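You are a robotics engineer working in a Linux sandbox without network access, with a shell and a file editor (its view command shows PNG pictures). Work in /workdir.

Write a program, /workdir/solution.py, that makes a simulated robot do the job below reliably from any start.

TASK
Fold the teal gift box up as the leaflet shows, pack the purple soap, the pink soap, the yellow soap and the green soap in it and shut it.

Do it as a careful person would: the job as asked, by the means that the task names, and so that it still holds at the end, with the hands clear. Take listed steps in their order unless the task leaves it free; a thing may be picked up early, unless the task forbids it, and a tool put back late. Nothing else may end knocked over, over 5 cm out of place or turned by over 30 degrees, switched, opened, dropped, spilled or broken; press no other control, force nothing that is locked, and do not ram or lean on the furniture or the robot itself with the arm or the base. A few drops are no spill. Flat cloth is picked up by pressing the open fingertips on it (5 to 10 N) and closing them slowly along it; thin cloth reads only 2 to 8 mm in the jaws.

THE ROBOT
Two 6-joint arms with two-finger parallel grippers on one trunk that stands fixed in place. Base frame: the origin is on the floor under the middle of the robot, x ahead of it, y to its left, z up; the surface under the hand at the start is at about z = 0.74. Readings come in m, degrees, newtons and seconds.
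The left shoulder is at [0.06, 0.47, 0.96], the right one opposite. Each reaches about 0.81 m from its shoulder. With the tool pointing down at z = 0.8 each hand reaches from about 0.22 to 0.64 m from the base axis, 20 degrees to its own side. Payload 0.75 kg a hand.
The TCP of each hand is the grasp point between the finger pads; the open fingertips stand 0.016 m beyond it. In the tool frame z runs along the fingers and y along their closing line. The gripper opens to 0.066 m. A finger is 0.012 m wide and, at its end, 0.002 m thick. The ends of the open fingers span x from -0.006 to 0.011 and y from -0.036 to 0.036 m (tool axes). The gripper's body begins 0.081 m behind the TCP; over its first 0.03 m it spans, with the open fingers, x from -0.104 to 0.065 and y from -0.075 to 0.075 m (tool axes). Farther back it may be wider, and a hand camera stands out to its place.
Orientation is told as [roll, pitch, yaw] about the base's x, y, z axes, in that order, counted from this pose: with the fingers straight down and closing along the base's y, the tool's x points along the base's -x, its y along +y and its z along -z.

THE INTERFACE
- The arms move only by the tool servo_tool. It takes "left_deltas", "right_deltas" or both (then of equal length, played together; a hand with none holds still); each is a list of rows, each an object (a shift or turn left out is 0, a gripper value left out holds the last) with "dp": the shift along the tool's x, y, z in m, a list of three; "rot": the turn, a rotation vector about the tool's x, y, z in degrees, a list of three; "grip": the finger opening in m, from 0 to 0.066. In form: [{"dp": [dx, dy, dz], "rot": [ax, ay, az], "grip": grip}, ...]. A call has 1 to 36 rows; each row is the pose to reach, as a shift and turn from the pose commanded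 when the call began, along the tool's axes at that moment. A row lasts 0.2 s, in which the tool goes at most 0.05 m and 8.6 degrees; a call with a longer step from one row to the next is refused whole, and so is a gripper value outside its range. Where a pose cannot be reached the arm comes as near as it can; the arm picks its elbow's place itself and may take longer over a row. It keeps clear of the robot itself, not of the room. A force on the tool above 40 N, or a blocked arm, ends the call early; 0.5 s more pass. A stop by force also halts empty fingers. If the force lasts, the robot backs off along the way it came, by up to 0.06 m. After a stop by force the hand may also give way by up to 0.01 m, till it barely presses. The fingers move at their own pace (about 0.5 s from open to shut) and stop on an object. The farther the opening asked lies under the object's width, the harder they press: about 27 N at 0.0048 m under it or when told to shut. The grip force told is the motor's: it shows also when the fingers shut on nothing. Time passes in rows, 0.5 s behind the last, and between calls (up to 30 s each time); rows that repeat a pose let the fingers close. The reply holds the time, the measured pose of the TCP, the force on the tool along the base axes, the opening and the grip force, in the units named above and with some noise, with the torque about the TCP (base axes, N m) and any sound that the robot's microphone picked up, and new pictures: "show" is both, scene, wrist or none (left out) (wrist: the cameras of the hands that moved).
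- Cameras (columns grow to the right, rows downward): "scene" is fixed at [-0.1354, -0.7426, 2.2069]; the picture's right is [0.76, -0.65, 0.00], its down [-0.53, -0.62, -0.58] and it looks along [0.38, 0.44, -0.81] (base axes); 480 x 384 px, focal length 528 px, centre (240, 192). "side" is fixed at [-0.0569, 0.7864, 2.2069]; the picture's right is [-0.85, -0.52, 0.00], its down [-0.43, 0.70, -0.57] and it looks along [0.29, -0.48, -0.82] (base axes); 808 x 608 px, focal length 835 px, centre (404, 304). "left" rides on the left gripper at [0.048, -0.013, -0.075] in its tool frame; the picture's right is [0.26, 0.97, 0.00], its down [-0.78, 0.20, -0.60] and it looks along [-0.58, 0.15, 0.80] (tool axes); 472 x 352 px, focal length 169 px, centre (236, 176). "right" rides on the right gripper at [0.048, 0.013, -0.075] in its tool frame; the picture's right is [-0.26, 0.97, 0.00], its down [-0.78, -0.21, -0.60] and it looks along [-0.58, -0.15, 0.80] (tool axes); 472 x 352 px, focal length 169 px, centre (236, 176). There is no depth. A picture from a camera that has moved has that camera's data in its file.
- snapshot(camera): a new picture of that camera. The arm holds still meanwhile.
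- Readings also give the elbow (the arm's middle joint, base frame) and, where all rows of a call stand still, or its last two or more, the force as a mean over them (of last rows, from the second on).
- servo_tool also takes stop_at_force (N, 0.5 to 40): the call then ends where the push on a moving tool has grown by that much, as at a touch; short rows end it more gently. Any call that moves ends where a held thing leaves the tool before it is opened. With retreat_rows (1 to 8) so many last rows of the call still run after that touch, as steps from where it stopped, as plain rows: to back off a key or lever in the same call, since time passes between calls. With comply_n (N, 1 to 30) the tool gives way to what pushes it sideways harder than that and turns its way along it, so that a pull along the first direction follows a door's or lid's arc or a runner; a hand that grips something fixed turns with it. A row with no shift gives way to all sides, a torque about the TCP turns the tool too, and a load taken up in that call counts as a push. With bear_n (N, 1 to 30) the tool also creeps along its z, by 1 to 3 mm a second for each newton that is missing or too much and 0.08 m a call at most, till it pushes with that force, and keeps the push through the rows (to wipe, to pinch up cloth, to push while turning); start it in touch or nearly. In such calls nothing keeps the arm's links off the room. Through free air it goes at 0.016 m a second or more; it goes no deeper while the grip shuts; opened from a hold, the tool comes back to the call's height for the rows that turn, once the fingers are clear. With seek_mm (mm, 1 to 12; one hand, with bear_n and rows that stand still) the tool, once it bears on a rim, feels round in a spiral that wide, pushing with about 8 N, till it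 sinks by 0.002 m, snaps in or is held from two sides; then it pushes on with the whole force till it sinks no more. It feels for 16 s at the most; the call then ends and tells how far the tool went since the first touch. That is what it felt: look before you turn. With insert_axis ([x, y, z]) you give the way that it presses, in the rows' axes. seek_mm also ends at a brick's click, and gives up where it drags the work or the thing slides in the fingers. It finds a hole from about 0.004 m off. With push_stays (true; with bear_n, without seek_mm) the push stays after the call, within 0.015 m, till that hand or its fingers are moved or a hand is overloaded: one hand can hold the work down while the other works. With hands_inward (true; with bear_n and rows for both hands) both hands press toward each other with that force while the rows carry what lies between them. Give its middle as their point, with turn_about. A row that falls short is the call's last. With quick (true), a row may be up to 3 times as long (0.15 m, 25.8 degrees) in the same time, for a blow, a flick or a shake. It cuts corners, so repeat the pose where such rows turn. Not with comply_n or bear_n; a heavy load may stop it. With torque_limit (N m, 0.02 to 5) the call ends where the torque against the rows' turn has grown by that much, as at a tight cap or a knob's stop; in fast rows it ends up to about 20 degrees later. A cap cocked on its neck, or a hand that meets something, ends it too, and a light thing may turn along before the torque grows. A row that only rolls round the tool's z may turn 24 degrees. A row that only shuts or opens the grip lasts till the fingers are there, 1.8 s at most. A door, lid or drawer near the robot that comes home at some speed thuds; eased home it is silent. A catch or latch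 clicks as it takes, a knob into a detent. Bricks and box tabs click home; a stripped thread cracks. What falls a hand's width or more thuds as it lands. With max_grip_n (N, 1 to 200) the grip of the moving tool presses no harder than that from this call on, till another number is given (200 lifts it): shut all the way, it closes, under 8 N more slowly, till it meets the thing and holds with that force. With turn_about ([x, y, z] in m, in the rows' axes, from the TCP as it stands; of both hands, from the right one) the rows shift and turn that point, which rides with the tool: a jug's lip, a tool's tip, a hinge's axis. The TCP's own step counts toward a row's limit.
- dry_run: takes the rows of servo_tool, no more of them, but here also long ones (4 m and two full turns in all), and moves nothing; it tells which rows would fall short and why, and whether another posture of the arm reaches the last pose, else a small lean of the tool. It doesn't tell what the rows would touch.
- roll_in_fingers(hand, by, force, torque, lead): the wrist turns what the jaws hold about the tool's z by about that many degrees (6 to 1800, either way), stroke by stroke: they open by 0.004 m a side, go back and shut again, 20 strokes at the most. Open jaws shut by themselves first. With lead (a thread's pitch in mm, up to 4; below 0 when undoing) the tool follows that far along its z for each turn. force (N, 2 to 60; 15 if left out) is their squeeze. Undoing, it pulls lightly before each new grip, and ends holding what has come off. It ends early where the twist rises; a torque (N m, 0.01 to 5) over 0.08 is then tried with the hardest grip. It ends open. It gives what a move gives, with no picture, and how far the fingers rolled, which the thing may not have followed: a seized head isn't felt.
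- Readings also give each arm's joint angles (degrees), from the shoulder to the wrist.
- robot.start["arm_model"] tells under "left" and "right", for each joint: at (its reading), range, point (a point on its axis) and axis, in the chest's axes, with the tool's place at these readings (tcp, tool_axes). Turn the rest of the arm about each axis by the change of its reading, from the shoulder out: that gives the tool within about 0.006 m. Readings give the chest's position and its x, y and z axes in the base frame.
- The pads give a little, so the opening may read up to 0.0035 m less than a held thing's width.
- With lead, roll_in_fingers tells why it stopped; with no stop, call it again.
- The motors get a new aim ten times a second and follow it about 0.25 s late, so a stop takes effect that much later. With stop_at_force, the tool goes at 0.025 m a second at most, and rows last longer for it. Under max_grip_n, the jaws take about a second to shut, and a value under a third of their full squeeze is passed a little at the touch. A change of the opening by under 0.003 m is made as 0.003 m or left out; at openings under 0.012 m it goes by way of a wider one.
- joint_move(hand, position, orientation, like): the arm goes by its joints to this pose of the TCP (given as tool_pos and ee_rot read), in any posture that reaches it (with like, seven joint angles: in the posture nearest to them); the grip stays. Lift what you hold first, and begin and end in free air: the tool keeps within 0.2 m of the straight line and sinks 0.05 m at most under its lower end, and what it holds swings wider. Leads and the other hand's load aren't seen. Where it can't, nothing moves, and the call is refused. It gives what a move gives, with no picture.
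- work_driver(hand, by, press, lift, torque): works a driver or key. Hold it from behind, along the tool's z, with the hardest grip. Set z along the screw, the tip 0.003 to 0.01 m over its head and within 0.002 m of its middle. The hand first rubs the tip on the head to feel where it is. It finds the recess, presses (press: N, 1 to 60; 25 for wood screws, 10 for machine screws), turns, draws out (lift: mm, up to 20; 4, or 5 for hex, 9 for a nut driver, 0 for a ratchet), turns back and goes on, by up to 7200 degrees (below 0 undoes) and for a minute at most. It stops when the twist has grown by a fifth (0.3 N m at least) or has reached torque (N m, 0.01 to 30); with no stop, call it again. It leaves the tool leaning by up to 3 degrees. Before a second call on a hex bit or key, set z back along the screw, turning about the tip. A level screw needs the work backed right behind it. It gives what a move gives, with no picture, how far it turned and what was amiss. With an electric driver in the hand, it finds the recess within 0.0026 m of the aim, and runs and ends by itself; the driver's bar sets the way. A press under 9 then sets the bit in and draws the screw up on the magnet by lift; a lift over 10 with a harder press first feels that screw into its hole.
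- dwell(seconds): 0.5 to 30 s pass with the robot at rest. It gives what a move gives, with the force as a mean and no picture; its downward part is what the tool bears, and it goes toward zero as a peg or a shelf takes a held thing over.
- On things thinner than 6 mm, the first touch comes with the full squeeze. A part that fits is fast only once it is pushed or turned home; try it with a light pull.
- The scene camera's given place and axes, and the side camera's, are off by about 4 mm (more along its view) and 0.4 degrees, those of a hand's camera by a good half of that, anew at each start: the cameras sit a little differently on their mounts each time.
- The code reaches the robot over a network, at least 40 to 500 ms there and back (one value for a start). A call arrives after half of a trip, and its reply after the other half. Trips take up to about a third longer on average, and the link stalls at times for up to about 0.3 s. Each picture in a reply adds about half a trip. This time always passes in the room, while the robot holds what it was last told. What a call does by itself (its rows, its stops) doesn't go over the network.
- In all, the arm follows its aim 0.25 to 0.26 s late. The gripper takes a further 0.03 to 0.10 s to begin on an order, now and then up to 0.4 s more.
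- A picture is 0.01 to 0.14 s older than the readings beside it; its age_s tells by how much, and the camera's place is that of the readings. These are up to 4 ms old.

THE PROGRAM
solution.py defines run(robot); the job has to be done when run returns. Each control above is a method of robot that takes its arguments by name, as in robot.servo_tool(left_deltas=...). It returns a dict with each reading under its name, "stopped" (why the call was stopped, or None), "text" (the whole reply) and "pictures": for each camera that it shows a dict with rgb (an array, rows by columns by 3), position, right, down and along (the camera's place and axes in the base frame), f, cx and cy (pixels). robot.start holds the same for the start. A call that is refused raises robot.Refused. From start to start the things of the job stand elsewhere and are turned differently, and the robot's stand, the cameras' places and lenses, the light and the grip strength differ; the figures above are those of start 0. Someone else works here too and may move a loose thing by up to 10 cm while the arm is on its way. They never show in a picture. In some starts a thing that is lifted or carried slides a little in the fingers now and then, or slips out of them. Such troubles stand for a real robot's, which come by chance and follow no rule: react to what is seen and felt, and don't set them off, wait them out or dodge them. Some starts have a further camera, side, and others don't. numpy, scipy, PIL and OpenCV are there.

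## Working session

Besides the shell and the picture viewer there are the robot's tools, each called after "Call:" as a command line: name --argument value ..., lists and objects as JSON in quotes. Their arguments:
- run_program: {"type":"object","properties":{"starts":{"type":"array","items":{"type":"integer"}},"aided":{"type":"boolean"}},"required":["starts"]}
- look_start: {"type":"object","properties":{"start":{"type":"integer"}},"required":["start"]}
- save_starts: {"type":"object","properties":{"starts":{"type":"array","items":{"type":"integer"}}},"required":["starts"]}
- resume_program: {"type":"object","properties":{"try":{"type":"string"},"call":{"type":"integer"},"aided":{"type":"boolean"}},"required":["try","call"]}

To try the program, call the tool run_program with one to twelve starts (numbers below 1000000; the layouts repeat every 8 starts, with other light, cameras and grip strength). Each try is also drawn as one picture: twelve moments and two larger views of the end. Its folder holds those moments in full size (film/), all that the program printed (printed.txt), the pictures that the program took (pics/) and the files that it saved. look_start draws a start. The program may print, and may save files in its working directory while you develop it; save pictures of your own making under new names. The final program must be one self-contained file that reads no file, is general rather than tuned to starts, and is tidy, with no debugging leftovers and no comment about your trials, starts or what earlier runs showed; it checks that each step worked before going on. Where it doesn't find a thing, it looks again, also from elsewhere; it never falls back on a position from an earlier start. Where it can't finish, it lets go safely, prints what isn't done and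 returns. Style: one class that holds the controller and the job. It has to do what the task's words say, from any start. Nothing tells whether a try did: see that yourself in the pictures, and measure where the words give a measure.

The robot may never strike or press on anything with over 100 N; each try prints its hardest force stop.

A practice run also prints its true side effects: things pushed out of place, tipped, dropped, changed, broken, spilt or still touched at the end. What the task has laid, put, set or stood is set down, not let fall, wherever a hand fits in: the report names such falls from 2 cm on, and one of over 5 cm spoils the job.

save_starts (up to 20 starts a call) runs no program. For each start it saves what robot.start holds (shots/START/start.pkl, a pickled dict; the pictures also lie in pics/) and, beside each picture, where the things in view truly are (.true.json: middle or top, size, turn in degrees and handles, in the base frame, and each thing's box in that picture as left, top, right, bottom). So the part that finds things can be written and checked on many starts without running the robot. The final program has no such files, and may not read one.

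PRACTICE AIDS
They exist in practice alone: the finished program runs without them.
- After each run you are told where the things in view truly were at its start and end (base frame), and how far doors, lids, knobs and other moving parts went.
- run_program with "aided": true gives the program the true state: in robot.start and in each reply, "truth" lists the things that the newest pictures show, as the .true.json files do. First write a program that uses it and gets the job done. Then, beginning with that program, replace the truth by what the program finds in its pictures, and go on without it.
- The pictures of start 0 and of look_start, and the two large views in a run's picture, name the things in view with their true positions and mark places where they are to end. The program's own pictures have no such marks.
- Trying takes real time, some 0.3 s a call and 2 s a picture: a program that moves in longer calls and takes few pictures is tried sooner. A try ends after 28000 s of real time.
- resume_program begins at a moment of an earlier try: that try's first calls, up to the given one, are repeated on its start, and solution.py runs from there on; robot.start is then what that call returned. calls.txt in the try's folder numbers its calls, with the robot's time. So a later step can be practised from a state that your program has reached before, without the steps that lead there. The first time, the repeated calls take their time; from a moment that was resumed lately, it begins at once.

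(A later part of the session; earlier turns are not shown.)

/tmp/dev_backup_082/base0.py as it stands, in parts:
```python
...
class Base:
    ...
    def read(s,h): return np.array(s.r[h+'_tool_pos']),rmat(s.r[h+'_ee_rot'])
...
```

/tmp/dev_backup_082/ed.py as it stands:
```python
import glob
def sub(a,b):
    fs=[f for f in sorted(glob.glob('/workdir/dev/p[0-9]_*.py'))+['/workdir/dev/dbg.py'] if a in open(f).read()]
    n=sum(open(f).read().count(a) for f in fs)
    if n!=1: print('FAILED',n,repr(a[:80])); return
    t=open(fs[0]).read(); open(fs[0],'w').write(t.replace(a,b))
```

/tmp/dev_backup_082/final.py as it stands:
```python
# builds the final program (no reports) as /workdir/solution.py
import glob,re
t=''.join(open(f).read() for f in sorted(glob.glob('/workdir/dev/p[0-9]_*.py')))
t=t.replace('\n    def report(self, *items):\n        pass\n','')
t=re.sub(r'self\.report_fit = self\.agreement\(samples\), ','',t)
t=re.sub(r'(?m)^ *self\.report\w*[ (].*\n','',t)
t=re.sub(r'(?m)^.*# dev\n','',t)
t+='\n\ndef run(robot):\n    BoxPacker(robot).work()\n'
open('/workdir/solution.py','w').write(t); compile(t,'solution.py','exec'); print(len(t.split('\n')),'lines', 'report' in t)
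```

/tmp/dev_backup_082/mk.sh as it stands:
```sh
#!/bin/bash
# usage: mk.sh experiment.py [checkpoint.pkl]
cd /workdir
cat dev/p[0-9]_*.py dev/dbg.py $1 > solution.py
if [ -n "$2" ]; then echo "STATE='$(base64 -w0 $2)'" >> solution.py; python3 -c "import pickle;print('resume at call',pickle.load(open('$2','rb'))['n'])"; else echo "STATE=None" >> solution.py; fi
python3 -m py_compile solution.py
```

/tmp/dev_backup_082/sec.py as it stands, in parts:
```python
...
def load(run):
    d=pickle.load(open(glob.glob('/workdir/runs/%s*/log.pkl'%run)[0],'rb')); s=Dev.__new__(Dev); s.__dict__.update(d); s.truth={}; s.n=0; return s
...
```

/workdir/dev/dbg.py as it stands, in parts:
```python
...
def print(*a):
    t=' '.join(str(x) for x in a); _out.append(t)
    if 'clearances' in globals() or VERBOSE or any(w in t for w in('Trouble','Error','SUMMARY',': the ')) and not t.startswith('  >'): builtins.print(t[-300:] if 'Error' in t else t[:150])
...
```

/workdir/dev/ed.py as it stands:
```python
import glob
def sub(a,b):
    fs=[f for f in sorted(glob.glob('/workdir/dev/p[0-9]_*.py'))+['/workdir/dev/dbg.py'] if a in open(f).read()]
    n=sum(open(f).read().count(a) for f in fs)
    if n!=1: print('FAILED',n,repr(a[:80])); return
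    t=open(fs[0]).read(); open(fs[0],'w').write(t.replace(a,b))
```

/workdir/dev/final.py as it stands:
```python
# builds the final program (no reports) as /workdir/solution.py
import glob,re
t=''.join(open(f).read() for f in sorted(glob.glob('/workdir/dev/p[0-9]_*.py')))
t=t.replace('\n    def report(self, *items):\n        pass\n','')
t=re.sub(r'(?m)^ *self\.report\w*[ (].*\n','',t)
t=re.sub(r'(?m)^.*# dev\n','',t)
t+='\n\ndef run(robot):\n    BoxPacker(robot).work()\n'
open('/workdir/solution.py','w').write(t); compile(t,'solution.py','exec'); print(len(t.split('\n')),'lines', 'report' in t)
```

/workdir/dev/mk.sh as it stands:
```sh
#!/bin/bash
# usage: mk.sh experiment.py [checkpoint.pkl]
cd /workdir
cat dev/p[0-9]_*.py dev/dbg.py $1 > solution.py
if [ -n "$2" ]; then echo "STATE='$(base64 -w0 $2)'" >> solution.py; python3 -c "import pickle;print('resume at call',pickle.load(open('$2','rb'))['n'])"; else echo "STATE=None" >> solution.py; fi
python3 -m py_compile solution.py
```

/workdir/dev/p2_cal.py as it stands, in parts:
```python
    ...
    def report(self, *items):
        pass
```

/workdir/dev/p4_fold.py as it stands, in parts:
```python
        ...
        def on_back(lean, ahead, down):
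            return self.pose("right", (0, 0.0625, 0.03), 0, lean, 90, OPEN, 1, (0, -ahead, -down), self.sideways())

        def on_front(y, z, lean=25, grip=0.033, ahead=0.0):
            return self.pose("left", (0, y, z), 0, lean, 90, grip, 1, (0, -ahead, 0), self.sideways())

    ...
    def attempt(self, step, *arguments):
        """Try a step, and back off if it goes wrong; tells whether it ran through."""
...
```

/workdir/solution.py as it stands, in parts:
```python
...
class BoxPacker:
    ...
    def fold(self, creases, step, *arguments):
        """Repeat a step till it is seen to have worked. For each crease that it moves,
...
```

View /workdir/runs/082_start17/film.png

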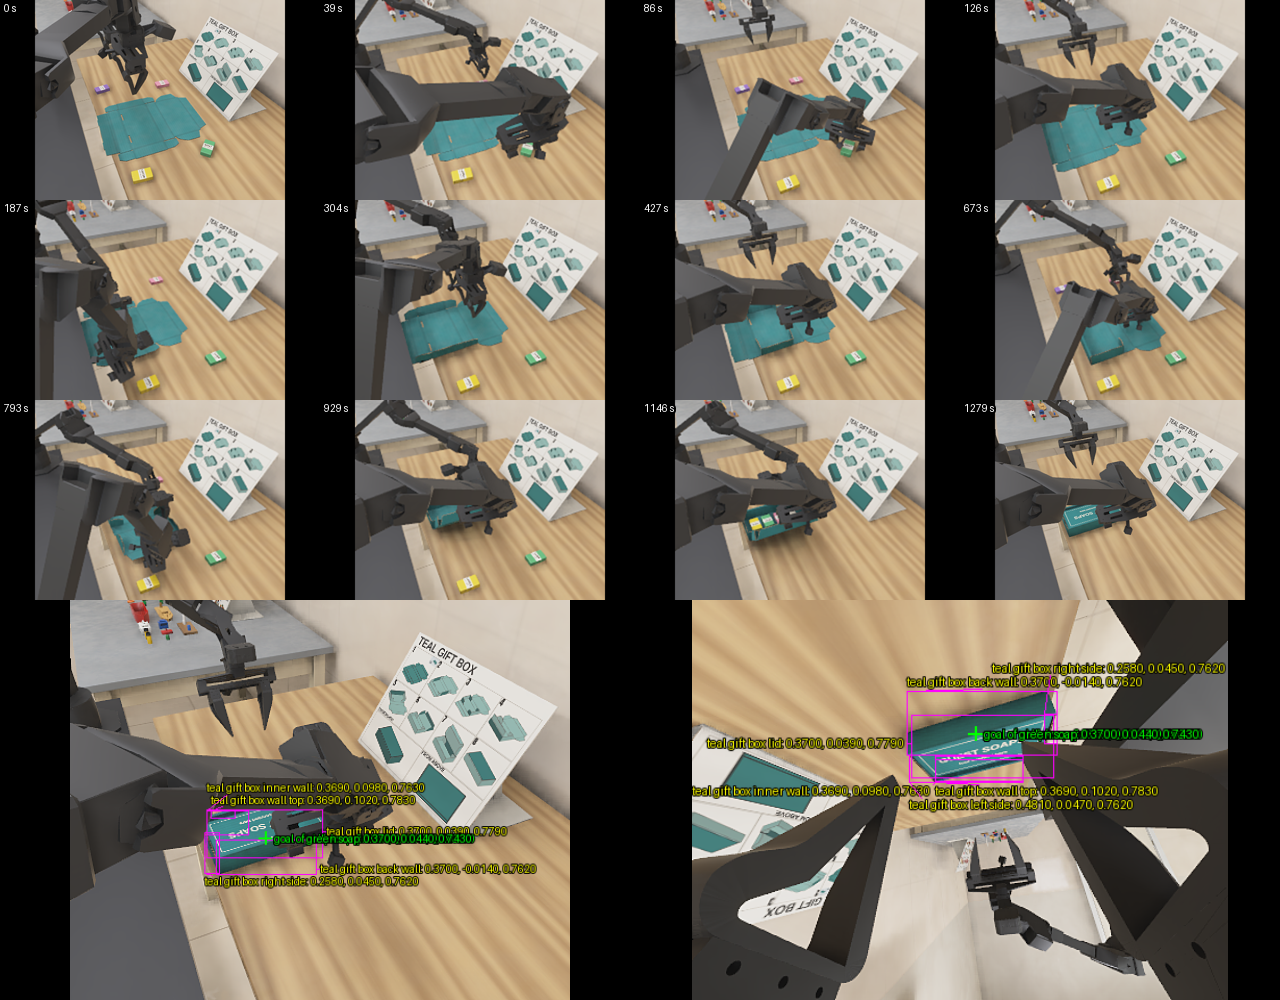

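```bash
cd /workdir; sed -n 160,180p runs/082_start17/out.txt | cut -c1-220; for s in 21 22; do echo == $s; awk '/== ck 8/{f=1} f' runs/082_start$s/out.txt | cut -c1-170 | grep -v steer; done; cat dev/lidlog.py
```

```text
425 purple 0.59 [0.352 0.072 0.74  0.   ] err [-2 -2  2]
425 in box purple [ 0.0045 -0.0021]
427 pink 0.66 [0.549  0.2485 0.74   0.75  ] err [-4  0  2]
pack soap: the left hand holds 0.0 mm
436 ins:pack a0.97 mv [1 0 0] err [-1.7 -0.6 -0.1] 
436 pink 0.87 [  0.597    0.205    0.7401 -84.    ] err [-21  18 -85]
436 in box pink [0.2472 0.1825]
438 pink 0.67 [0.6155 0.186  0.7401 1.5   ] err [-2 -1  0]
440 pink 0.66 [0.616  0.187  0.7401 1.5   ] err [-2  0  0]
  > 443 stopped in row 6 (left hand): the held thing left the tool; the commanded pose is now the measured one
pack soap: the left hand holds 0.0 mm
451 ins:pack a0.97 mv [0 0 0] err [-2.  -0.3 -0.2] 
451 pink 0.86 [  0.591    0.2063   0.7401 -85.5   ] err [-20  17 -88]
451 in box pink [0.2414 0.1834]
453 pink 0.67 [0.608  0.188  0.7401 3.    ] err [-3 -1  0]
458 pac:attempt a0.98 mv [ 1 -1  0] err [-0.9 -0.8 -0.6] 
463 packed |  | ([0.352, -0.002, 0.741], -2.0, 0) | err L [ 1  1 -1] R [2 2 1] Ft -0.0 -0.3
466 ins:pack a0.96 mv [-1  1  0] err [-2.3 -0.6 -0.1] 
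466 pink 0.57 [ 0.3494  0.029   0.7401 -1.5   ] err [-2  1  0]
466 in box pink [0.0023 0.0031]
468 yellow 0.66 [ 0.31   -0.251   0.7401  0.    ] err [ 5 -2  1]
== 21
== ck 8 call 455 t 1058.5
458 app:take_tray a0.89 mv [0 0 0] err [-0.2 -1.3  0.1] 
465 ins:move_tray a0.90 mv [7 2 2] err [3.6 0.2 0.3] 
468 app:shut_lid a0.84 mv [-2 -1  0] err [ 1.3 -0.7 -0.4] 
475 ready | lid=51 | ([0.369, 0.047, 0.741], -87.0, 0) | err L [ 0  0 -1] R [0 2 2] Ft -0.1 -0.4
477 shu:attempt a0.98 mv [3 9 2] err [ 3.9 -0.3  0.6] 
485 guide 0.0207 [-0.0491 -0.0009  0.0305] [ 0.0012 -0.0008  0.0541]
486 left out | back=81 lid=66 tuck=70 | ([0.361, 0.105, 0.741], -88.0, 0) | err L [-4 -1 -1] R [-6  8  2] Ft 0.7 1.0
488 pressed |  | ([0.362, 0.105, 0.741], -88.0, 0) | err L [-3  0 -1] R [-4  4  8] Ft 0.4 0.4
489 left alone | lid=46 | ([0.364, 0.11, 0.741], -87.0, 0) | err L [-1  0  0] R [1 0 0] Ft -0.1 -0.9
493 ins:shut a0.80 mv [-4 61 -1] err [ 5.4 -2.3 -0.3] back=36~1(81.4) lid=69~1(45.7) tuck=40~2(69.2)
496 app:take_tray a0.87 mv [-3  6  0] err [2.  3.4 0.2] 
503 ins:move_tray a0.90 mv [3 0 0] err [3.2 1.6 0.3] 
506 app:shut_lid a0.86 mv [ 3 -4  0] err [ 6.3 -2.1  0.2] 
513 ready | back=85 lid=61 | ([0.364, 0.041, 0.741], -90.0, 0) | err L [ 0  0 -3] R [0 0 0] Ft -0.2 -0.4
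515 shu:attempt a0.95 mv [0 7 0] err [ 6.1 -0.8  0.5] 
523 guide 0.0204 [-0.0465 -0.0012  0.0327] [-0.0014  0.0005  0.0569]
524 left out | back=86 lid=85 tuck=91 | ([0.363, 0.044, 0.741], -89.0, 0) | err L [-1 -2 -1] R [-1  1  1] Ft 0.3 -0.0
526 pressed | lid=95 tuck=85 | ([0.363, 0.044, 0.741], -89.0, 0) | err L [-2 -2  0] R [-1  0 -2] Ft 0.3 -0.1
527 left alone |  | ([0.363, 0.044, 0.741], -89.0, 0) | err L [-3 -1 -1] R [0 2 0] Ft 0.4 -0.2
531 ins:shut a0.97 mv [-3  3  0] err [ 3.5 -0.7 -0.3] back=87~1(87.1) lid=90~1(95.0) tuck=95~9(84.4)
== ck 9 call 531 t 1227.8
534 later |  | ([0.363, 0.044, 0.741], -89.0, 0) | err L [ 0 -1  0] R [-2  1  4] Ft 0.0 -0.3
537 later |  | ([0.363, 0.044, 0.741], -89.0, 0) | err L [ 0 -1 -1] R [-2  1  5] Ft -0.0 -0.3
SUMMARY done 9 calls 537 back=87 front=89 inner=97 lbe=89 lfe=90 ls=90 lw=97 lid=95 rbe=89 rfe=90 rs=89 rw=99 top=82 tuck=84
== 22
== ck 8 call 448 t 1016.5
451 app:take_tray a0.87 mv [ 0 -1  0] err [-1.  -1.7 -0. ] 
458 ins:move_tray a0.89 mv [7 4 1] err [ 3.9  1.6 -0.1] 
461 app:shut_lid a0.86 mv [-2 -1  0] err [ 1.3  0.8 -0.3] 
468 ready | lid=50 | ([0.366, 0.047, 0.741], -88.0, 0) | err L [0 1 0] R [ 2 -1  0] Ft -0.1 -0.8
470 shu:attempt a0.97 mv [ 5 11  0] err [6.2 1.1 0.1] 
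478 guide 0.0192 [-0.0536 -0.      0.0302] [ 0.0032 -0.0055  0.0571]
479 left out | back=85 lbe=89 rbe=89 top=82 tuck=69 | ([0.365, 0.086, 0.741], -89.0, 0) | err L [-1 -1  0] R [-3  6  3] Ft 0.8 0.6
481 pressed | back=89 lid=83 tuck=52 | ([0.365, 0.086, 0.741], -89.0, 0) | err L [-2 -1  1] R [-2  6  5] Ft 0.8 0.4
482 left alone | lid=47 tuck=55 | ([0.366, 0.094, 0.741], -89.0, 0) | err L [ 0  2 -2] R [2 1 1] Ft -0.0 -0.4
486 ins:shut a0.83 mv [-5 46 -1] err [ 1.6  0.3 -0.2] back=60~1(89.0) lid=37~1(46.7) tuck=64~1(55.4)
489 app:take_tray a0.90 mv [ 3 -1  0] err [ 4.9 -0.6 -0.2] 
496 ins:move_tray a0.91 mv [-3  2  0] err [ 1.9 -0.7 -0.2] 
499 app:shut_lid a0.88 mv [-4 -3  0] err [-2.4 -3.7  0.1] 
506 ready | back=86 lid=65 | ([0.359, 0.036, 0.741], -89.0, 0) | err L [ 0  2 -1] R [ 1 -1 -2] Ft -0.1 -0.6
508 shu:attempt a0.83 mv [11  4  0] err [7.4 0.5 0. ] 
516 guide 0.0208 [-0.0471 -0.0024  0.0329] [-0.0003 -0.0014  0.0516]
517 left out | back=86 lid=87 tuck=90 | ([0.36, 0.042, 0.741], -88.0, 0) | err L [ 0  0 -1] R [-1  2 -1] Ft 0.8 0.2
519 pressed | lid=95 tuck=84 | ([0.36, 0.042, 0.741], -88.0, 0) | err L [-1  1  0] R [-1  0 -2] Ft 0.7 0.0
520 left alone |  | ([0.36, 0.042, 0.741], -88.0, 0) | err L [-2  1 -1] R [0 0 0] Ft 0.6 -0.2
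524 ins:shut a0.96 mv [-4  5  1] err [ 2.  -0.3 -0.4] back=89~1(87.2) lid=89~1(95.4) tuck=95~9(84.1)
== ck 9 call 524 t 1181.2
527 later |  | ([0.36, 0.042, 0.741], -88.0, 0) | err L [ 0  0 -1] R [-1  0  3] Ft 0.3 -0.2
530 later |  | ([0.36, 0.042, 0.741], -88.0, 0) | err L [ 0  1 -2] R [-1  0  4] Ft 0.3 -0.2
SUMMARY done 9 calls 530 back=87 front=89 inner=97 lbe=90 lfe=90 ls=90 lw=99 lid=95 rbe=90 rfe=90 rs=89 rw=96 top=82 tuck=84
import sys
sys.argv+=['']
exec(open('/workdir/dev/sec.py').read().split("if __name__")[0])
s=load(sys.argv[1]); a,b=map(int,sys.argv[2].split('-'))
for n in range(a,b+1):
    at(s,n); f=s.folds; T=panel_poses(f); R,t=T['tuck']; e=R@[.2407,0,0]+t
    def tp(h,k):
        p=s.tip(h,k); return '%4.0f %3.0f'%(p[0]*1000,p[2]*1000)
    print(n,' '.join('%s=%.0f'%(ab(k),f[k]) for k in('back','lid','tuck','left wing','right wing','left back ear','right back ear')),'edge %.0f %.0f'%(e[0]*1000,e[2]*1000),'| Lin',tp('left',-1),'w%.0f'%(s.width('left')*1000),np.round(s.reading['left_contact_force']).astype(int),'| Rup',tp('right',-1),'low',tp('right',1),np.round(s.reading['right_contact_force']).astype(int))
```

```bash
cd /workdir; python3 dev/lidlog.py 082_start21 469-488; echo;  python3 dev/lidlog.py 082_start22 466-481; echo; grep -n "ready\|guide\|left out" runs/082_start1[789]/out.txt runs/082_start2[034]/out.txt | cut -c1-150
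```

```text
469 back=46 lid=0 tuck=67 lw=98 rw=100 lbe=86 rbe=86 edge 152 139 | Lin  -70  18 w0 [-4  3  5] | Rup  205  87 low  247  36 [-6 -2  6]
470 back=46 lid=0 tuck=67 lw=98 rw=100 lbe=86 rbe=86 edge 152 139 | Lin  -63  18 w0 [-7  7  5] | Rup  205  87 low  247  36 [-4 -2  5]
471 back=91 lid=8 tuck=67 lw=98 rw=100 lbe=86 rbe=86 edge 12 159 | Lin  -63  18 w0 [-5  4  4] | Rup   48 133 low   90  83 [-8 -9  4]
472 back=91 lid=12 tuck=67 lw=98 rw=100 lbe=90 rbe=90 edge 5 156 | Lin  -65  18 w0 [-4  6  5] | Rup   31 112 low   75  63 [ -8 -10   5]
473 back=91 lid=31 tuck=67 lw=98 rw=100 lbe=90 rbe=90 edge -30 132 | Lin  -64  17 w0 [-2  4  1] | Rup   26  93 low   73  47 [ -8 -10   5]
474 back=91 lid=46 tuck=67 lw=98 rw=100 lbe=90 rbe=90 edge -50 106 | Lin  -63  17 w0 [4 0 0] | Rup   22  77 low   67  29 [ 2 -2  6]
475 back=91 lid=51 tuck=67 lw=98 rw=100 lbe=90 rbe=90 edge -55 97 | Lin  -71  64 w33 [-1  1 -8] | Rup   20  74 low   71  31 [-6 -7  7]
476 back=91 lid=51 tuck=67 lw=98 rw=100 lbe=90 rbe=90 edge -55 97 | Lin  -71  64 w33 [-1  1 -8] | Rup   20  74 low   71  31 [-6 -7  7]
477 back=91 lid=51 tuck=67 lw=98 rw=100 lbe=90 rbe=90 edge -55 97 | Lin  -71  64 w33 [-1  1 -8] | Rup   20  74 low   71  31 [-6 -7  7]
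478 back=91 lid=52 tuck=70 lw=98 rw=100 lbe=90 rbe=90 edge -55 92 | Lin  -57  61 w33 [-8 10  3] | Rup   19  73 low   70  31 [-10 -11   8]
479 back=91 lid=50 tuck=98 lw=98 rw=100 lbe=90 rbe=90 edge -43 84 | Lin  -45  53 w32 [-9 11  1] | Rup   20  74 low   70  32 [ -7 -11   9]
480 back=91 lid=51 tuck=120 lw=98 rw=100 lbe=90 rbe=90 edge -32 79 | Lin  -34  48 w33 [-6 11  3] | Rup   20  74 low   70  31 [ -8 -12   8]
481 back=89 lid=60 tuck=122 lw=98 rw=100 lbe=90 rbe=89 edge -34 66 | Lin  -35  33 w29 [-8 11  7] | Rup   14  70 low   66  29 [ -8 -12   5]
482 back=91 lid=63 tuck=120 lw=98 rw=100 lbe=90 rbe=90 edge -38 58 | Lin  -37  31 w28 [ 9 -2 -6] | Rup   11  66 low   67  31 [ -8 -13   8]
483 back=91 lid=70 tuck=115 lw=98 rw=100 lbe=90 rbe=90 edge -42 46 | Lin  -41  29 w24 [ 8 -3 -9] | Rup    9  60 low   68  31 [ -9 -15   8]
484 back=91 lid=76 tuck=111 lw=98 rw=100 lbe=90 rbe=90 edge -44 37 | Lin  -44  29 w20 [0 5 5] | Rup    7  56 low   68  32 [ -7 -16   9]
485 back=91 lid=78 tuck=112 lw=98 rw=100 lbe=90 rbe=90 edge -43 33 | Lin  -44  30 w21 [1 3 4] | Rup    6  54 low   68  32 [ -9 -17  11]
486 back=81 lid=66 tuck=70 lw=98 rw=100 lbe=89 rbe=89 edge -51 84 | Lin  -51  75 w21 [ 2 -2 -7] | Rup   51  53 low  113  31 [-1  0  7]
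487 back=81 lid=65 tuck=70 lw=98 rw=100 lbe=89 rbe=89 edge -52 84 | Lin  -52  74 w21 [ 3 -2 -7] | Rup   52  51 low  116  37 [-10 -14  16]
488 back=81 lid=65 tuck=70 lw=98 rw=100 lbe=89 rbe=89 edge -52 84 | Lin  -53  75 w21 [ 3 -1 -7] | Rup   52  51 low  116  37 [ -8 -11  16]

466 back=91 lid=29 tuck=64 lw=100 rw=97 lbe=90 rbe=90 edge -28 136 | Lin  -65  17 w0 [-4  3  2] | Rup   27  93 low   73  48 [ -6 -11   5]
467 back=91 lid=46 tuck=64 lw=100 rw=97 lbe=90 rbe=90 edge -51 107 | Lin  -64  17 w0 [2 3 2] | Rup   24  75 low   68  28 [ 2 -2  6]
468 back=91 lid=50 tuck=64 lw=100 rw=97 lbe=90 rbe=90 edge -55 99 | Lin  -72  64 w33 [ 2 -1 -7] | Rup   24  72 low   74  30 [-6 -9  7]
469 back=91 lid=50 tuck=64 lw=100 rw=97 lbe=90 rbe=90 edge -55 99 | Lin  -72  64 w33 [ 2 -1 -7] | Rup   24  72 low   74  30 [-6 -9  7]
470 back=91 lid=50 tuck=64 lw=100 rw=97 lbe=90 rbe=90 edge -55 99 | Lin  -72  64 w33 [ 2 -1 -7] | Rup   24  72 low   74  30 [-6 -9  7]
471 back=91 lid=48 tuck=69 lw=100 rw=97 lbe=90 rbe=90 edge -52 100 | Lin  -55  59 w32 [-10   8   1] | Rup   26  72 low   75  31 [-10 -12   9]
472 back=91 lid=46 tuck=95 lw=100 rw=97 lbe=90 rbe=90 edge -41 93 | Lin  -43  52 w32 [-7 10  3] | Rup   27  74 low   77  32 [ -9 -14   9]
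473 back=91 lid=46 tuck=118 lw=100 rw=97 lbe=90 rbe=90 edge -30 87 | Lin  -32  46 w32 [-10  16   5] | Rup   27  74 low   77  32 [ -5 -12   9]
474 back=91 lid=54 tuck=120 lw=100 rw=97 lbe=90 rbe=90 edge -34 74 | Lin  -35  33 w29 [-8 13  8] | Rup   23  70 low   74  30 [ -7 -12   6]
475 back=91 lid=60 tuck=116 lw=100 rw=97 lbe=90 rbe=90 edge -39 63 | Lin  -38  30 w26 [  9  -2 -10] | Rup   20  65 low   75  31 [ -8 -15   9]
476 back=91 lid=66 tuck=111 lw=100 rw=97 lbe=93 rbe=93 edge -44 53 | Lin  -42  29 w22 [ 8  2 -7] | Rup   17  61 low   74  34 [ -8 -21  12]
477 back=91 lid=77 tuck=111 lw=100 rw=97 lbe=94 rbe=95 edge -44 33 | Lin  -46  29 w19 [3 7 4] | Rup   12  57 low   71  34 [ -6 -18  11]
478 back=91 lid=78 tuck=111 lw=100 rw=97 lbe=95 rbe=95 edge -44 32 | Lin  -46  30 w19 [2 7 5] | Rup   11  57 low   71  36 [ -3 -15  15]
479 back=85 lid=77 tuck=69 lw=100 rw=97 lbe=89 rbe=89 edge -61 53 | Lin  -73  75 w21 [ 8 -5 -8] | Rup   33  54 low   95  32 [0 0 7]
480 back=89 lid=83 tuck=52 lw=100 rw=97 lbe=89 rbe=89 edge -71 37 | Lin  -73  76 w21 [ 8 -6 -8] | Rup   31  48 low   94  34 [ -9 -11  11]
481 back=89 lid=83 tuck=52 lw=100 rw=97 lbe=89 rbe=89 edge -72 37 | Lin  -73  76 w21 [ 7 -5 -7] | Rup   31  48 low   94  34 [ -7 -10  10]

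runs/082_start17/out.txt:199:516 ready | lid=53 | ([0.368, 0.035, 0.741], -90.0, 0) | err L [2 1 1] R [ 2 -1  1] Ft -0.4 -0.6
runs/082_start17/out.txt:209:526 guide 0.0205 [-0.0514 -0.0007  0.0314] [ 0.0005 -0.0022  0.0561]
runs/082_start17/out.txt:210:527 left out | back=87 lid=86 tuck=91 | ([0.37, 0.046, 0.741], -90.0, 0) | err L [-1 -1  0] R [0 0 0] Ft 0.6 -0.2
runs/082_start18/out.txt:183:477 ready | lid=48 | ([0.363, 0.046, 0.741], -89.0, 0) | err L [-1  2 -2] R [3 0 2] Ft -0.2 -0.3
runs/082_start18/out.txt:193:487 guide 0.0207 [-0.051  -0.0011  0.0312] [ 0.0038 -0.0047  0.0565]
runs/082_start18/out.txt:194:488 left out | back=85 lbe=89 lid=81 rbe=89 tuck=91 | ([0.363, 0.074, 0.741], -90.0, 0) | err L [-1  0 -1] R [-4  8  5] F
runs/082_start19/out.txt:186:469 ready | lid=51 | ([0.366, 0.039, 0.741], -89.0, 0) | err L [ 0  0 -1] R [-1  0  1] Ft -0.2 -0.5
runs/082_start19/out.txt:196:479 guide 0.0206 [-0.0488  0.0003  0.0316] [ 0.0031 -0.001   0.0543]
runs/082_start19/out.txt:197:480 left out | back=88 lid=86 tuck=92 | ([0.37, 0.047, 0.741], -88.0, 0) | err L [-1 -2  0] R [-1 -1 -3] Ft 0.6 -0.4
runs/082_start20/out.txt:183:467 ready |  | ([0.369, 0.052, 0.741], -87.0, 0) | err L [1 1 0] R [1 0 2] Ft -0.8 -0.5
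runs/082_start20/out.txt:193:477 guide 0.021 [-0.0501 -0.0024  0.0299] [ 0.001  -0.001   0.0565]
runs/082_start20/out.txt:194:478 left out | back=86 lbe=89 lid=87 rbe=89 tuck=90 | ([0.378, 0.067, 0.741], -88.0, 0) | err L [-1 -1  0] R [-1  3  2] F
runs/082_start23/out.txt:188:482 ready | lid=51 | ([0.363, 0.043, 0.741], -87.0, 0) | err L [-1 -1  0] R [0 0 1] Ft -0.3 -0.2
runs/082_start23/out.txt:198:492 guide 0.0212 [-0.0483 -0.0007  0.0306] [ 0.0039 -0.0038  0.055 ]
runs/082_start23/out.txt:199:493 left out | back=88 lbe=89 lid=83 rbe=89 tuck=93 | ([0.364, 0.053, 0.741], -85.0, 0) | err L [ 0 -3  1] R [1 0 2] Ft 0
runs/082_start24/out.txt:190:484 ready | lid=52 | ([0.359, 0.035, 0.741], -89.0, 0) | err L [ 0  1 -1] R [1 0 1] Ft -0.5 -0.2
runs/082_start24/out.txt:200:494 guide 0.0211 [-0.0475 -0.0013  0.0317] [ 0.0014 -0.002   0.0542]
runs/082_start24/out.txt:201:495 left out | lbe=90 lid=83 rbe=90 tuck=94 | ([0.367, 0.042, 0.741], -88.0, 0) | err L [-1 -2  0] R [1 1 1] Ft 0.1 0.3
```

```bash
cd /workdir; cat dev/from.sh dev/from.py; cat > dev/lidx.py <<'E'
def main(s):
    f=s.follow
    def follow(paths,**k):
        if 'left' in paths and 'right' in paths and len(paths['left'])==2 and len(paths['right'])==1 and paths['left'][0][2]==0.021:
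            a=s.goal['left']
            for g in paths['left']:
                for t in (.25,.5,.75,1):
                    f({'left':[(a[0]+(g[0]-a[0])*t,g[1],g[2],a[3]+(g[3]-a[3])*min(1,t))],'right':paths['right']},hold=0,**k); s.report('w')
                a=g
            return
        return f(paths,**k)
    s.follow=follow
    s.attempt(s.shut_lid)
E
dev/mk.sh dev/lidx.py runs/082_start21/ck_8.pkl
```

```text
#!/bin/bash
# from.sh RUN K : build for resuming after stage K of that run
cd /workdir; printf "def main(s):\n    job(s,$2,${3:-8})\n" > dev/from.py; dev/mk.sh dev/from.py runs/$1*/ck_$2.pkl
def main(s):
    job(s,8,8)
resume at call 455
```

Call:
resume_program --try "082_start21" --call 455 --aided true

```text
start 21: the program ran to its end; ended at 1147 s after 42 calls; force stops 0; side effects: none; picture: runs/083_start21/film.png
truly, at the start (base frame, m): teal gift box middle [0.403, 0.03, 0.741], turned -87.0 degrees; purple soap middle [0.4, 0.305, 0.749], turned -98.0 degrees; teal gift box inside top [0.404, 0.03, 0.743], turned -87.0 degrees; pink soap middle [0.583, 0.272, 0.749], turned -66.0 degrees; yellow soap middle [0.308, -0.215, 0.749], turned -73.0 degrees; green soap middle [0.587, -0.198, 0.749], turned -85.0 degrees; teal gift box right front ear middle [0.329, -0.107, 0.741], turned to 0.0 degrees (shut 90.0, open 0.0); teal gift box right side middle [0.41, -0.102, 0.741], turned to 0.0 degrees (shut 90.0, open 0.0); teal gift box left front ear middle [0.314, 0.157, 0.741], turned to 0.0 degrees (shut 90.0, open 0.0); teal gift box left side middle [0.395, 0.162, 0.741], turned to 0.0 degrees (shut 90.0, open 0.0); teal gift box right back ear middle [0.489, -0.097, 0.741], turned to 0.0 degrees (shut 90.0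, open 0.0); teal gift box front wall middle [0.323, 0.025, 0.741], turned to -0.0 degrees (shut 90.0, open 0.0); teal gift box wall top middle [0.299, 0.024, 0.741], turned to -0.0 degrees (shut 90.0, open 0.0); teal gift box inner wall middle [0.276, 0.023, 0.741], turned to -0.0 degrees (shut 90.0, open 0.0); teal gift box left back ear middle [0.474, 0.166, 0.741], turned to 0.0 degrees (shut 90.0, open 0.0); teal gift box back wall middle [0.482, 0.034, 0.741], turned to -0.0 degrees (shut 90.0, open 0.0)
truly, at the end (base frame, m): teal gift box middle [0.374, 0.052, 0.741], turned -177.0 degrees; purple soap middle [0.445, 0.052, 0.752], turned -176.0 degrees; teal gift box inside top [0.374, 0.05, 0.743], turned -177.0 degrees; pink soap middle [0.399, 0.045, 0.752], turned -177.0 degrees; yellow soap middle [0.298, 0.048, 0.752], turned -175.0 degrees; green soap middle [0.348, 0.048, 0.752], turned -176.0 degrees; teal gift box wall top middle [0.371, 0.108, 0.783], turned to 83.5 degrees (shut 90.0, open 0.0); teal gift box front wall middle [0.371, 0.111, 0.762], turned to 89.3 degrees (shut 90.0, open 0.0); teal gift box inner wall middle [0.371, 0.104, 0.763], turned to 95.5 degrees (shut 90.0, open 0.0); teal gift box lid flap middle [0.371, 0.1, 0.761], turned to 84.0 degrees (shut 90.0, open 0.0); teal gift box left front ear middle [0.457, 0.112, 0.762], turned to 89.5 degrees (shut 90.0, open 0.0); teal gift box lid middle [0.374, 0.045, 0.78], turned to 95.5 degrees (shut 90.0, open 0.0); teal gift box right front ear middle [0.285, 0.103, 0.762], turned to 89.5 degrees (shut 90.0, open 0.0); teal gift box left lid wing middle [0.479, 0.052, 0.765], turned to 97.2 degrees (shut 90.0, open 0.0); teal gift box left side middle [0.485, 0.058, 0.762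], turned to 89.7 degrees (shut 90.0, open 0.0); teal gift box back wall middle [0.377, -0.008, 0.762], turned to 87.1 degrees (shut 90.0, open 0.0)
truly, parts that move: teal gift box right front ear turns from 90 (shut) to 0 (open) degrees: 0 at the start, 0 to 143.3 on the way, 89.5 at the end; teal gift box right side turns from 90 (shut) to 0 (open) degrees: 0 at the start, 0 to 128.7 on the way, 89.1 at the end; teal gift box left front ear turns from 90 (shut) to 0 (open) degrees: 0 at the start, 0 to 142.4 on the way, 89.5 at the end; teal gift box left side turns from 90 (shut) to 0 (open) degrees: 0 at the start, 0 to 133.1 on the way, 89.7 at the end; teal gift box right back ear turns from 90 (shut) to 0 (open) degrees: 0 at the start, -0.2 to 144.7 on the way, 90.7 at the end; teal gift box front wall turns from 90 (shut) to 0 (open) degrees: -0 at the start, -4.9 to 91.9 on the way, 89.3 at the end; teal gift box wall top turns from 90 (shut) to 0 (open) degrees: -0 at the start, -3.6 to 93.9 on the way, 83.5 at the end; teal gift box inner wall turns from 90 (shut) to 0 (open) degrees: -0 at the start, -6.8 to 117.2 on the way, 95.5 at the end
SUMMARY done 7 calls 497 back=87 front=89 inner=96 lbe=90 lfe=90 ls=90 lw=97 lid=96 rbe=91 rfe=90 rs=89 rw=99 top=84 tuck=84
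```

```bash
cd /workdir; python3 dev/lidlog.py 083_start21 483-496; grep -n "^4[89][0-9] \(w\|left out\|guide\|pressed\)" runs/083_start21/out.txt | cut -c1-150
```

```text
483 back=91 lid=71 tuck=116 lw=98 rw=100 lbe=90 rbe=90 edge -41 44 | Lin  -41  29 w24 [ 9 -3 -8] | Rup    7  60 low   66  32 [ -8 -16  11]
484 back=91 lid=77 tuck=112 lw=98 rw=100 lbe=90 rbe=90 edge -43 33 | Lin  -44  29 w21 [0 4 4] | Rup    5  56 low   66  32 [ -8 -18   9]
485 back=91 lid=80 tuck=114 lw=98 rw=100 lbe=91 rbe=91 edge -42 29 | Lin  -45  30 w21 [0 2 2] | Rup    4  53 low   66  32 [ -8 -18  11]
486 back=87 lid=84 tuck=108 lw=98 rw=100 lbe=89 rbe=89 edge -42 27 | Lin  -45  33 w21 [  8  -4 -13] | Rup    4  53 low   67  31 [ 0 -1  9]
487 back=87 lid=85 tuck=101 lw=98 rw=100 lbe=89 rbe=89 edge -46 26 | Lin  -49  41 w21 [  8  -5 -13] | Rup    4  52 low   67  31 [ 0 -2  9]
488 back=86 lid=86 tuck=91 lw=98 rw=100 lbe=89 rbe=89 edge -51 26 | Lin  -50  51 w21 [  7  -6 -10] | Rup    5  52 low   67  31 [ 0 -2  8]
489 back=86 lid=86 tuck=90 lw=98 rw=100 lbe=89 rbe=89 edge -51 25 | Lin  -50  60 w21 [ 7 -8 -8] | Rup    5  52 low   67  31 [ 0 -1  7]
490 back=86 lid=86 tuck=90 lw=98 rw=100 lbe=89 rbe=89 edge -51 25 | Lin  -63  63 w21 [ 9 -7 -7] | Rup    5  52 low   67  30 [ 0 -1  7]
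491 back=86 lid=87 tuck=90 lw=98 rw=100 lbe=89 rbe=89 edge -51 24 | Lin  -77  67 w21 [ 9 -7 -7] | Rup    5  51 low   67  30 [-2 -4  6]
492 back=86 lid=87 tuck=90 lw=98 rw=100 lbe=89 rbe=89 edge -51 24 | Lin  -90  70 w21 [ 7 -5 -9] | Rup    5  51 low   67  30 [-3 -3  6]
493 back=86 lid=87 tuck=90 lw=98 rw=100 lbe=89 rbe=89 edge -51 23 | Lin -103  75 w21 [ 7 -7 -7] | Rup    5  51 low   67  29 [-2 -4  6]
494 back=88 lid=95 tuck=84 lw=97 rw=99 lbe=90 rbe=91 edge -50 4 | Lin -103  75 w21 [ 7 -5 -7] | Rup    4  41 low   69  27 [ -8 -12   8]
495 back=88 lid=95 tuck=84 lw=97 rw=99 lbe=90 rbe=91 edge -50 4 | Lin -103  75 w21 [ 6 -4 -6] | Rup    4  41 low   69  27 [ -7 -10   8]
496 back=87 lid=96 tuck=84 lw=97 rw=99 lbe=90 rbe=91 edge -50 6 | Lin -120 169 w66 [-8  3 -1] | Rup  209 169 low  212 169 [11  7 -4]
17:485 guide 0.0213 [-0.0474 -0.0019  0.0303] [ 0.001  -0.001   0.0538]
18:486 w | back=87 lid=84 tuck=108 | ([0.374, 0.052, 0.741], -87.0, 0) | err L [-3  1 -7] R [0 1 2] Ft -0.4 -0.1
19:487 w | tuck=101 | ([0.374, 0.052, 0.741], -87.0, 0) | err L [-2  2 -6] R [0 1 2] Ft -0.3 -0.1
20:488 w | tuck=91 | ([0.374, 0.052, 0.741], -87.0, 0) | err L [ 0  1 -3] R [0 1 1] Ft -0.3 -0.2
21:489 w | lid=86 | ([0.374, 0.052, 0.741], -87.0, 0) | err L [-1 -2 -1] R [0 1 1] Ft 0.4 -0.1
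22:490 w |  | ([0.374, 0.052, 0.741], -87.0, 0) | err L [ 0 -3 -1] R [0 1 1] Ft 0.5 -0.2
23:491 w |  | ([0.374, 0.052, 0.741], -87.0, 0) | err L [-1 -2 -1] R [0 1 0] Ft 0.5 -0.1
24:492 w |  | ([0.374, 0.052, 0.741], -87.0, 0) | err L [ 0 -2 -1] R [0 1 0] Ft 0.3 -0.1
25:493 w |  | ([0.374, 0.052, 0.741], -87.0, 0) | err L [ 0 -3 -1] R [0 1 0] Ft 0.4 -0.2
26:493 left out |  | ([0.374, 0.052, 0.741], -87.0, 0) | err L [ 0 -3 -1] R [0 1 0] Ft 0.4 -0.2
27:495 pressed | lid=95 tuck=84 | ([0.374, 0.052, 0.741], -87.0, 0) | err L [-1 -2  0] R [-1 -1 -2] Ft 0.4 -0.1
```

```bash
cd /workdir/dev; python3 - <<'E'
from ed import sub
sub('''        self.follow({"left": [on_front(0.0745, 0.048, 38, 0.021), on_front(0.128, 0.063, 38, 0.021)], "right": [on_back(19, 0, 5)]},
                    step=0.008)
''','''        for y, z, ahead in (*np.linspace((0.066, 0.028, 1.2), (0.0745, 0.048, 0), 4), (0.128, 0.063, 0)):
            self.follow({"left": [on_front(y, z, 38, 0.021, ahead)], "right": [on_back(19, 0, 5)]}, step=0.008)
            self.report("w")
''')
E
cd /workdir; dev/from.sh 082_start22 8
```

```text
resume at call 448
```

Call:
resume_program --try "082_start22" --call 448 --aided true

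```text
start 22: the program ran to its end; ended at 1102 s after 42 calls; force stops 0; side effects: none; picture: runs/084_start22/film.png
truly, at the start (base frame, m): teal gift box middle [0.401, 0.014, 0.741], turned -93.0 degrees; purple soap middle [0.382, 0.235, 0.749], turned -72.0 degrees; teal gift box inside top [0.403, 0.014, 0.743], turned -93.0 degrees; pink soap middle [0.556, 0.277, 0.749], turned -66.0 degrees; yellow soap middle [0.467, -0.233, 0.749], turned -88.0 degrees; green soap middle [0.616, -0.274, 0.749], turned -95.0 degrees; teal gift box left front ear middle [0.327, 0.15, 0.741], turned to 0.0 degrees (shut 90.0, open 0.0); teal gift box left side middle [0.409, 0.146, 0.741], turned to 0.0 degrees (shut 90.0, open 0.0); teal gift box right front ear middle [0.313, -0.113, 0.741], turned to 0.0 degrees (shut 90.0, open 0.0); teal gift box right side middle [0.394, -0.118, 0.741], turned to 0.0 degrees (shut 90.0, open 0.0); teal gift box wall top middle [0.298, 0.02, 0.741], turned to -0.0 degrees (shut 90.0, open 0.0); teal gift box front wall middle [0.322, 0.018, 0.741], turned to -0.0 degrees (shut 90.0, open 0.0); teal gift box inner wall middle [0.274, 0.021, 0.741], turned to -0.0 degrees (shut 90.0, open 0.0); teal gift box left back ear middle [0.487, 0.141, 0.741], turned to 0.0 degrees (shut 90.0, open 0.0); teal gift box right back ear middle [0.473, -0.122, 0.741], turned to 0.0 degrees (shut 90.0, open 0.0); teal gift box back wall middle [0.481, 0.009, 0.741], turned to -0.0 degrees (shut 90.0, open 0.0)
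truly, at the end (base frame, m): teal gift box middle [0.371, 0.059, 0.741], turned -177.0 degrees; purple soap middle [0.446, 0.058, 0.752], turned -179.0 degrees; teal gift box inside top [0.371, 0.057, 0.743], turned -177.0 degrees; pink soap middle [0.397, 0.056, 0.752], turned -177.0 degrees; yellow soap middle [0.295, 0.054, 0.752], turned -177.0 degrees; green soap middle [0.345, 0.05, 0.752], turned -177.0 degrees; teal gift box wall top middle [0.368, 0.115, 0.783], turned to 82.7 degrees (shut 90.0, open 0.0); teal gift box front wall middle [0.368, 0.118, 0.762], turned to 89.3 degrees (shut 90.0, open 0.0); teal gift box inner wall middle [0.369, 0.111, 0.763], turned to 96.2 degrees (shut 90.0, open 0.0); teal gift box lid flap middle [0.369, 0.107, 0.765], turned to 85.9 degrees (shut 90.0, open 0.0); teal gift box left front ear middle [0.454, 0.119, 0.762], turned to 89.5 degrees (shut 90.0, open 0.0); teal gift box lid middle [0.372, 0.052, 0.782], turned to 93.5 degrees (shut 90.0, open 0.0); teal gift box right front ear middle [0.283, 0.11, 0.762], turned to 89.5 degrees (shut 90.0, open 0.0); teal gift box left lid wing middle [0.476, 0.06, 0.767], turned to 100.0 degrees (shut 90.0, open 0.0); teal gift box left side middle [0.483, 0.065, 0.762], turned to 89.6 degrees (shut 90.0, open 0.0); teal gift box right lid wing middle [0.267, 0.049, 0.767], turned to 97.3 degrees (shut 90.0, open 0.0)
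truly, parts that move: teal gift box left front ear turns from 90 (shut) to 0 (open) degrees: 0 at the start, 0 to 142.6 on the way, 89.5 at the end; teal gift box left side turns from 90 (shut) to 0 (open) degrees: 0 at the start, 0 to 131.9 on the way, 89.6 at the end; teal gift box right front ear turns from 90 (shut) to 0 (open) degrees: 0 at the start, 0 to 144 on the way, 89.5 at the end; teal gift box right side turns from 90 (shut) to 0 (open) degrees: 0 at the start, 0 to 130.4 on the way, 88.6 at the end; teal gift box wall top turns from 90 (shut) to 0 (open) degrees: -0 at the start, -2.4 to 94.1 on the way, 82.7 at the end; teal gift box front wall turns from 90 (shut) to 0 (open) degrees: -0 at the start, -3.5 to 92.2 on the way, 89.3 at the end; teal gift box inner wall turns from 90 (shut) to 0 (open) degrees: -0 at the start, -5.2 to 121.2 on the way, 96.2 at the end; teal gift box left back ear turns from 90 (shut) to 0 (open) degrees: 0 at the start, 0 to 140.9 on the way, 91.2 at the end
SUMMARY done 9 calls 490 back=90 front=89 inner=96 lbe=91 lfe=90 ls=90 lw=100 lid=94 rbe=92 rfe=90 rs=89 rw=97 top=83 tuck=86
```

```bash
cd /workdir; cat > dev/series.py <<'E'
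# series.py RUN crease : print changes of a crease's true angle over the calls
import sys,pickle,glob
d=pickle.load(open(glob.glob('/workdir/runs/'+sys.argv[1]+'*/log.pkl')[0],'rb')); last=None; out=[]
for l in d['log']:
    for t in l['r'].get('truth') or []:
        if t['name'].endswith(sys.argv[2]) and 'now' in t and (last is None or abs(t['now']-last)>.9): last=t['now']; out.append('%d:%.0f'%(l['n'],last))
print(' '.join(out))
E
for s in 17 19 20 23; do python3 dev/series.py 082_start$s "wall top" | tr ' ' '\n' | tail -22 | tr '\n' ' '; echo; grep "== ck" runs/082_start$s/out.txt | awk '{printf "%s@%s ",$3,$5} END{print ""}'; done; grep -h "click" runs/082_start19/out.txt
```

```text
244:34 245:36 246:41 247:54 248:58 249:59 255:67 256:78 257:80 258:81 259:84 260:90 261:93 262:94 272:93 292:91 314:89 322:88 352:86 382:85 403:84 503:83 
1@50 2@142 3@196 4@220 5@278 6@368 7@396 8@496 9@534 
223:35 224:44 225:56 226:58 227:59 233:60 234:62 235:63 236:67 237:71 238:84 239:86 240:88 241:90 246:94 251:93 271:91 301:89 331:88 361:86 382:85 456:84 
1@28 2@120 3@174 4@198 5@257 6@347 7@375 8@449 9@487 
218:47 219:46 221:51 223:58 225:59 231:63 232:68 233:73 234:79 235:80 236:83 237:86 238:90 240:91 244:94 249:92 269:90 299:88 329:87 359:85 380:84 454:83 
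1@28 2@120 3@170 4@194 5@255 6@345 7@373 8@447 9@485 
235:46 236:49 237:55 238:58 240:59 246:62 247:67 248:72 249:77 250:80 251:83 252:87 253:90 255:92 259:94 264:92 284:90 314:88 344:86 374:85 395:84 469:83 
1@39 2@131 3@185 4@211 5@270 6@360 7@388 8@462 9@500 
  > 238 heard: click, click
```

```bash
cd /workdir/dev; python3 - <<'E'
from ed import sub
sub('''self.fold({hand + " wing": (101, 93)}, self.fold_flap, hand, hand + " wing", 165)''','''self.fold({hand + " wing": (98, 90)}, self.fold_flap, hand, hand + " wing", 161)''')
E
python3 final.py; cd ..; awk 'length>120{print FILENAME":"NR": "length": "$0}' solution.py; python3 -m pyflakes solution.py 2>&1 | head; python3 - <<'E'
import re,ast
t=open('/workdir/solution.py').read()
for n in re.findall(r'def (\w+)',t)+re.findall(r'(?m)^([A-Z_]+) =',t):
    if len(re.findall(r'\b'+n+r'\b',t))<2: print('unused',n)
E
```

```text
1424 lines False
solution.py:29: 121: LOOK_SPREAD = {"offset": [0.2, 0.2, 0.2, 0.5, 0.5, 0.5], "box": [0.01, 0.01, 0.0002, 4], "camera": [0.3] * 3 + [0.1] * 3}
solution.py:317: 121:         return [{"dp": (axes.T @ (position - origin)).tolist(), "rot": np.degrees(to_vector(axes.T @ rotation)).tolist(),
solution.py:401: 121:             tips = {hand: (last[hand][0] + last[hand][1] @ TIP, goals[hand][0] + goals[hand][1] @ TIP) for hand in paths}
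solution.py:429: 123:                 force = extra[hand] + (self.aim[hand] - self.read_joints(hand))[0] * STIFFNESS[0] * lever / (lever @ lever)
solution.py:491: 122:         self.follow({hand: [(*self.goal[hand][:2], 0.0, self.goal[hand][3])] for hand in hands}, hold=5, max_grip_n=force)
solution.py:540: 127:         self.follow({hand: [self.raised(self.goal[hand], -1), self.raised(self.goal[hand], self.headroom() + 0.03), pose(hand)]
solution.py:797: 135:             self.search_box(samples, [last + [x, y, 0, yaw] for x in shifts for y in shifts for yaw in (-40, -20, 0, 20, 40)], guesses)
solution.py:808: 130:         for pose, helpers in ((self.over_box, ()), (self.over_side, self.fixed_cameras()), (self.over_box, self.fixed_cameras())):
solution.py:839: 127:             pixels = project(self.view(shot), np.stack(np.meshgrid(xs, ys, self.box[2]), -1)[:, :, 0]).astype(np.float32) - 0.5
solution.py:851: 122:         hue, saturation, value = np.moveaxis(cv2.cvtColor((rgb * gain / 255).astype(np.float32), cv2.COLOR_RGB2HSV), 2, 0)
solution.py:869: 127:             cv2.fillConvexPoly(mask, cv2.convexHull(np.round(np.clip(outline, -2000, 2000) * 16).astype(np.int32)), 1, shift=4)
solution.py:892: 127:             alike = [place[:2] for place, share in fits if lift and share > 0.2 and np.linalg.norm((place - best)[:2]) < 0.035]
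solution.py:912: 123:         for pose, cameras in ((self.over_side, self.fixed_cameras()), (self.over_box, self.fixed_cameras() + list(HANDS))):
solution.py:921: 124:         poses = [partial(self.pose, tip=tip, yaw=yaw, lean=lean, toward=toward, frame=frame) for tip, yaw, lean, toward in (
solution.py:966: 132:             self.both(lambda hand: [at(hand, 0.001, touch=False), at(hand, 0, 0, 1.5, False), at(hand, 0, 0, 1), at(hand, 0, 3, 1)],
solution.py:968: 131:             self.both(lambda hand: [at(hand, 0, 3, 1, frame=frame) for frame in np.linspace(self.box, aim, 4)], step=0.015, hold=2)
solution.py:1056: 131:             return self.pose(other, (0.025, y, z), 0, np.hypot(out, 10), np.degrees(np.arctan2(out, 10)), grip, push=(0, 0, -push))
solution.py:1074: 121:                 self.follow({hand: [at(x - tight, z, grip - 2 * tight, *rest)], other: [side(0.112, 0.005, out, 0, 12)]},
solution.py:1097: 129:         """Roll the front wall over the ears and press its tabs home; the pinching hand helps by dragging the inner wall down."""
solution.py:1158: 123:             return self.flap_arc(hand, along, crease, np.interp(angles, [60, 110], [0.028, 0.023]), angles, force, frame())
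solution.py:1172: 129:         self.follow({hand: arc(angle * np.linspace(1, 0.5, 7)) + [self.scoop(hand, along, crease + 0.025, 0.05, frame=frame())]},
solution.py:1195: 124:             reach, lean = (np.interp(lid, [8, 25, 40, 53], row) for row in ([0.095, 0.075, 0.062, 0.052], [50, 48, 45, 47]))
solution.py:1209: 121:                         "right": [on_back(lean, 1.2, down) for _, _, lean, down in steps]}, 2, step=0.008, max_grip_n=10)
solution.py:1216: 131:         self.steer({"right": [on_lid(90, lid) for lid in (25, 40, 53)], "left": [on_front(0.064, 0.02, 35, 0)] * 3}, 3, step=0.008)
solution.py:1217: 127:         self.follow({"left": [on_front(0.085, 0.025, 35, 0), on_front(0.111, 0.051)], "right": [on_back(40, 0, 2)]}, step=0.01)
solution.py:1220: 123:         self.steer({"left": [on_front(0.091, 0.048), on_front(0.079, 0.042, ahead=1.2), on_front(0.069, 0.036, ahead=1.2)],
python3.13: No module named pyflakes
unused __init__
unused run
```

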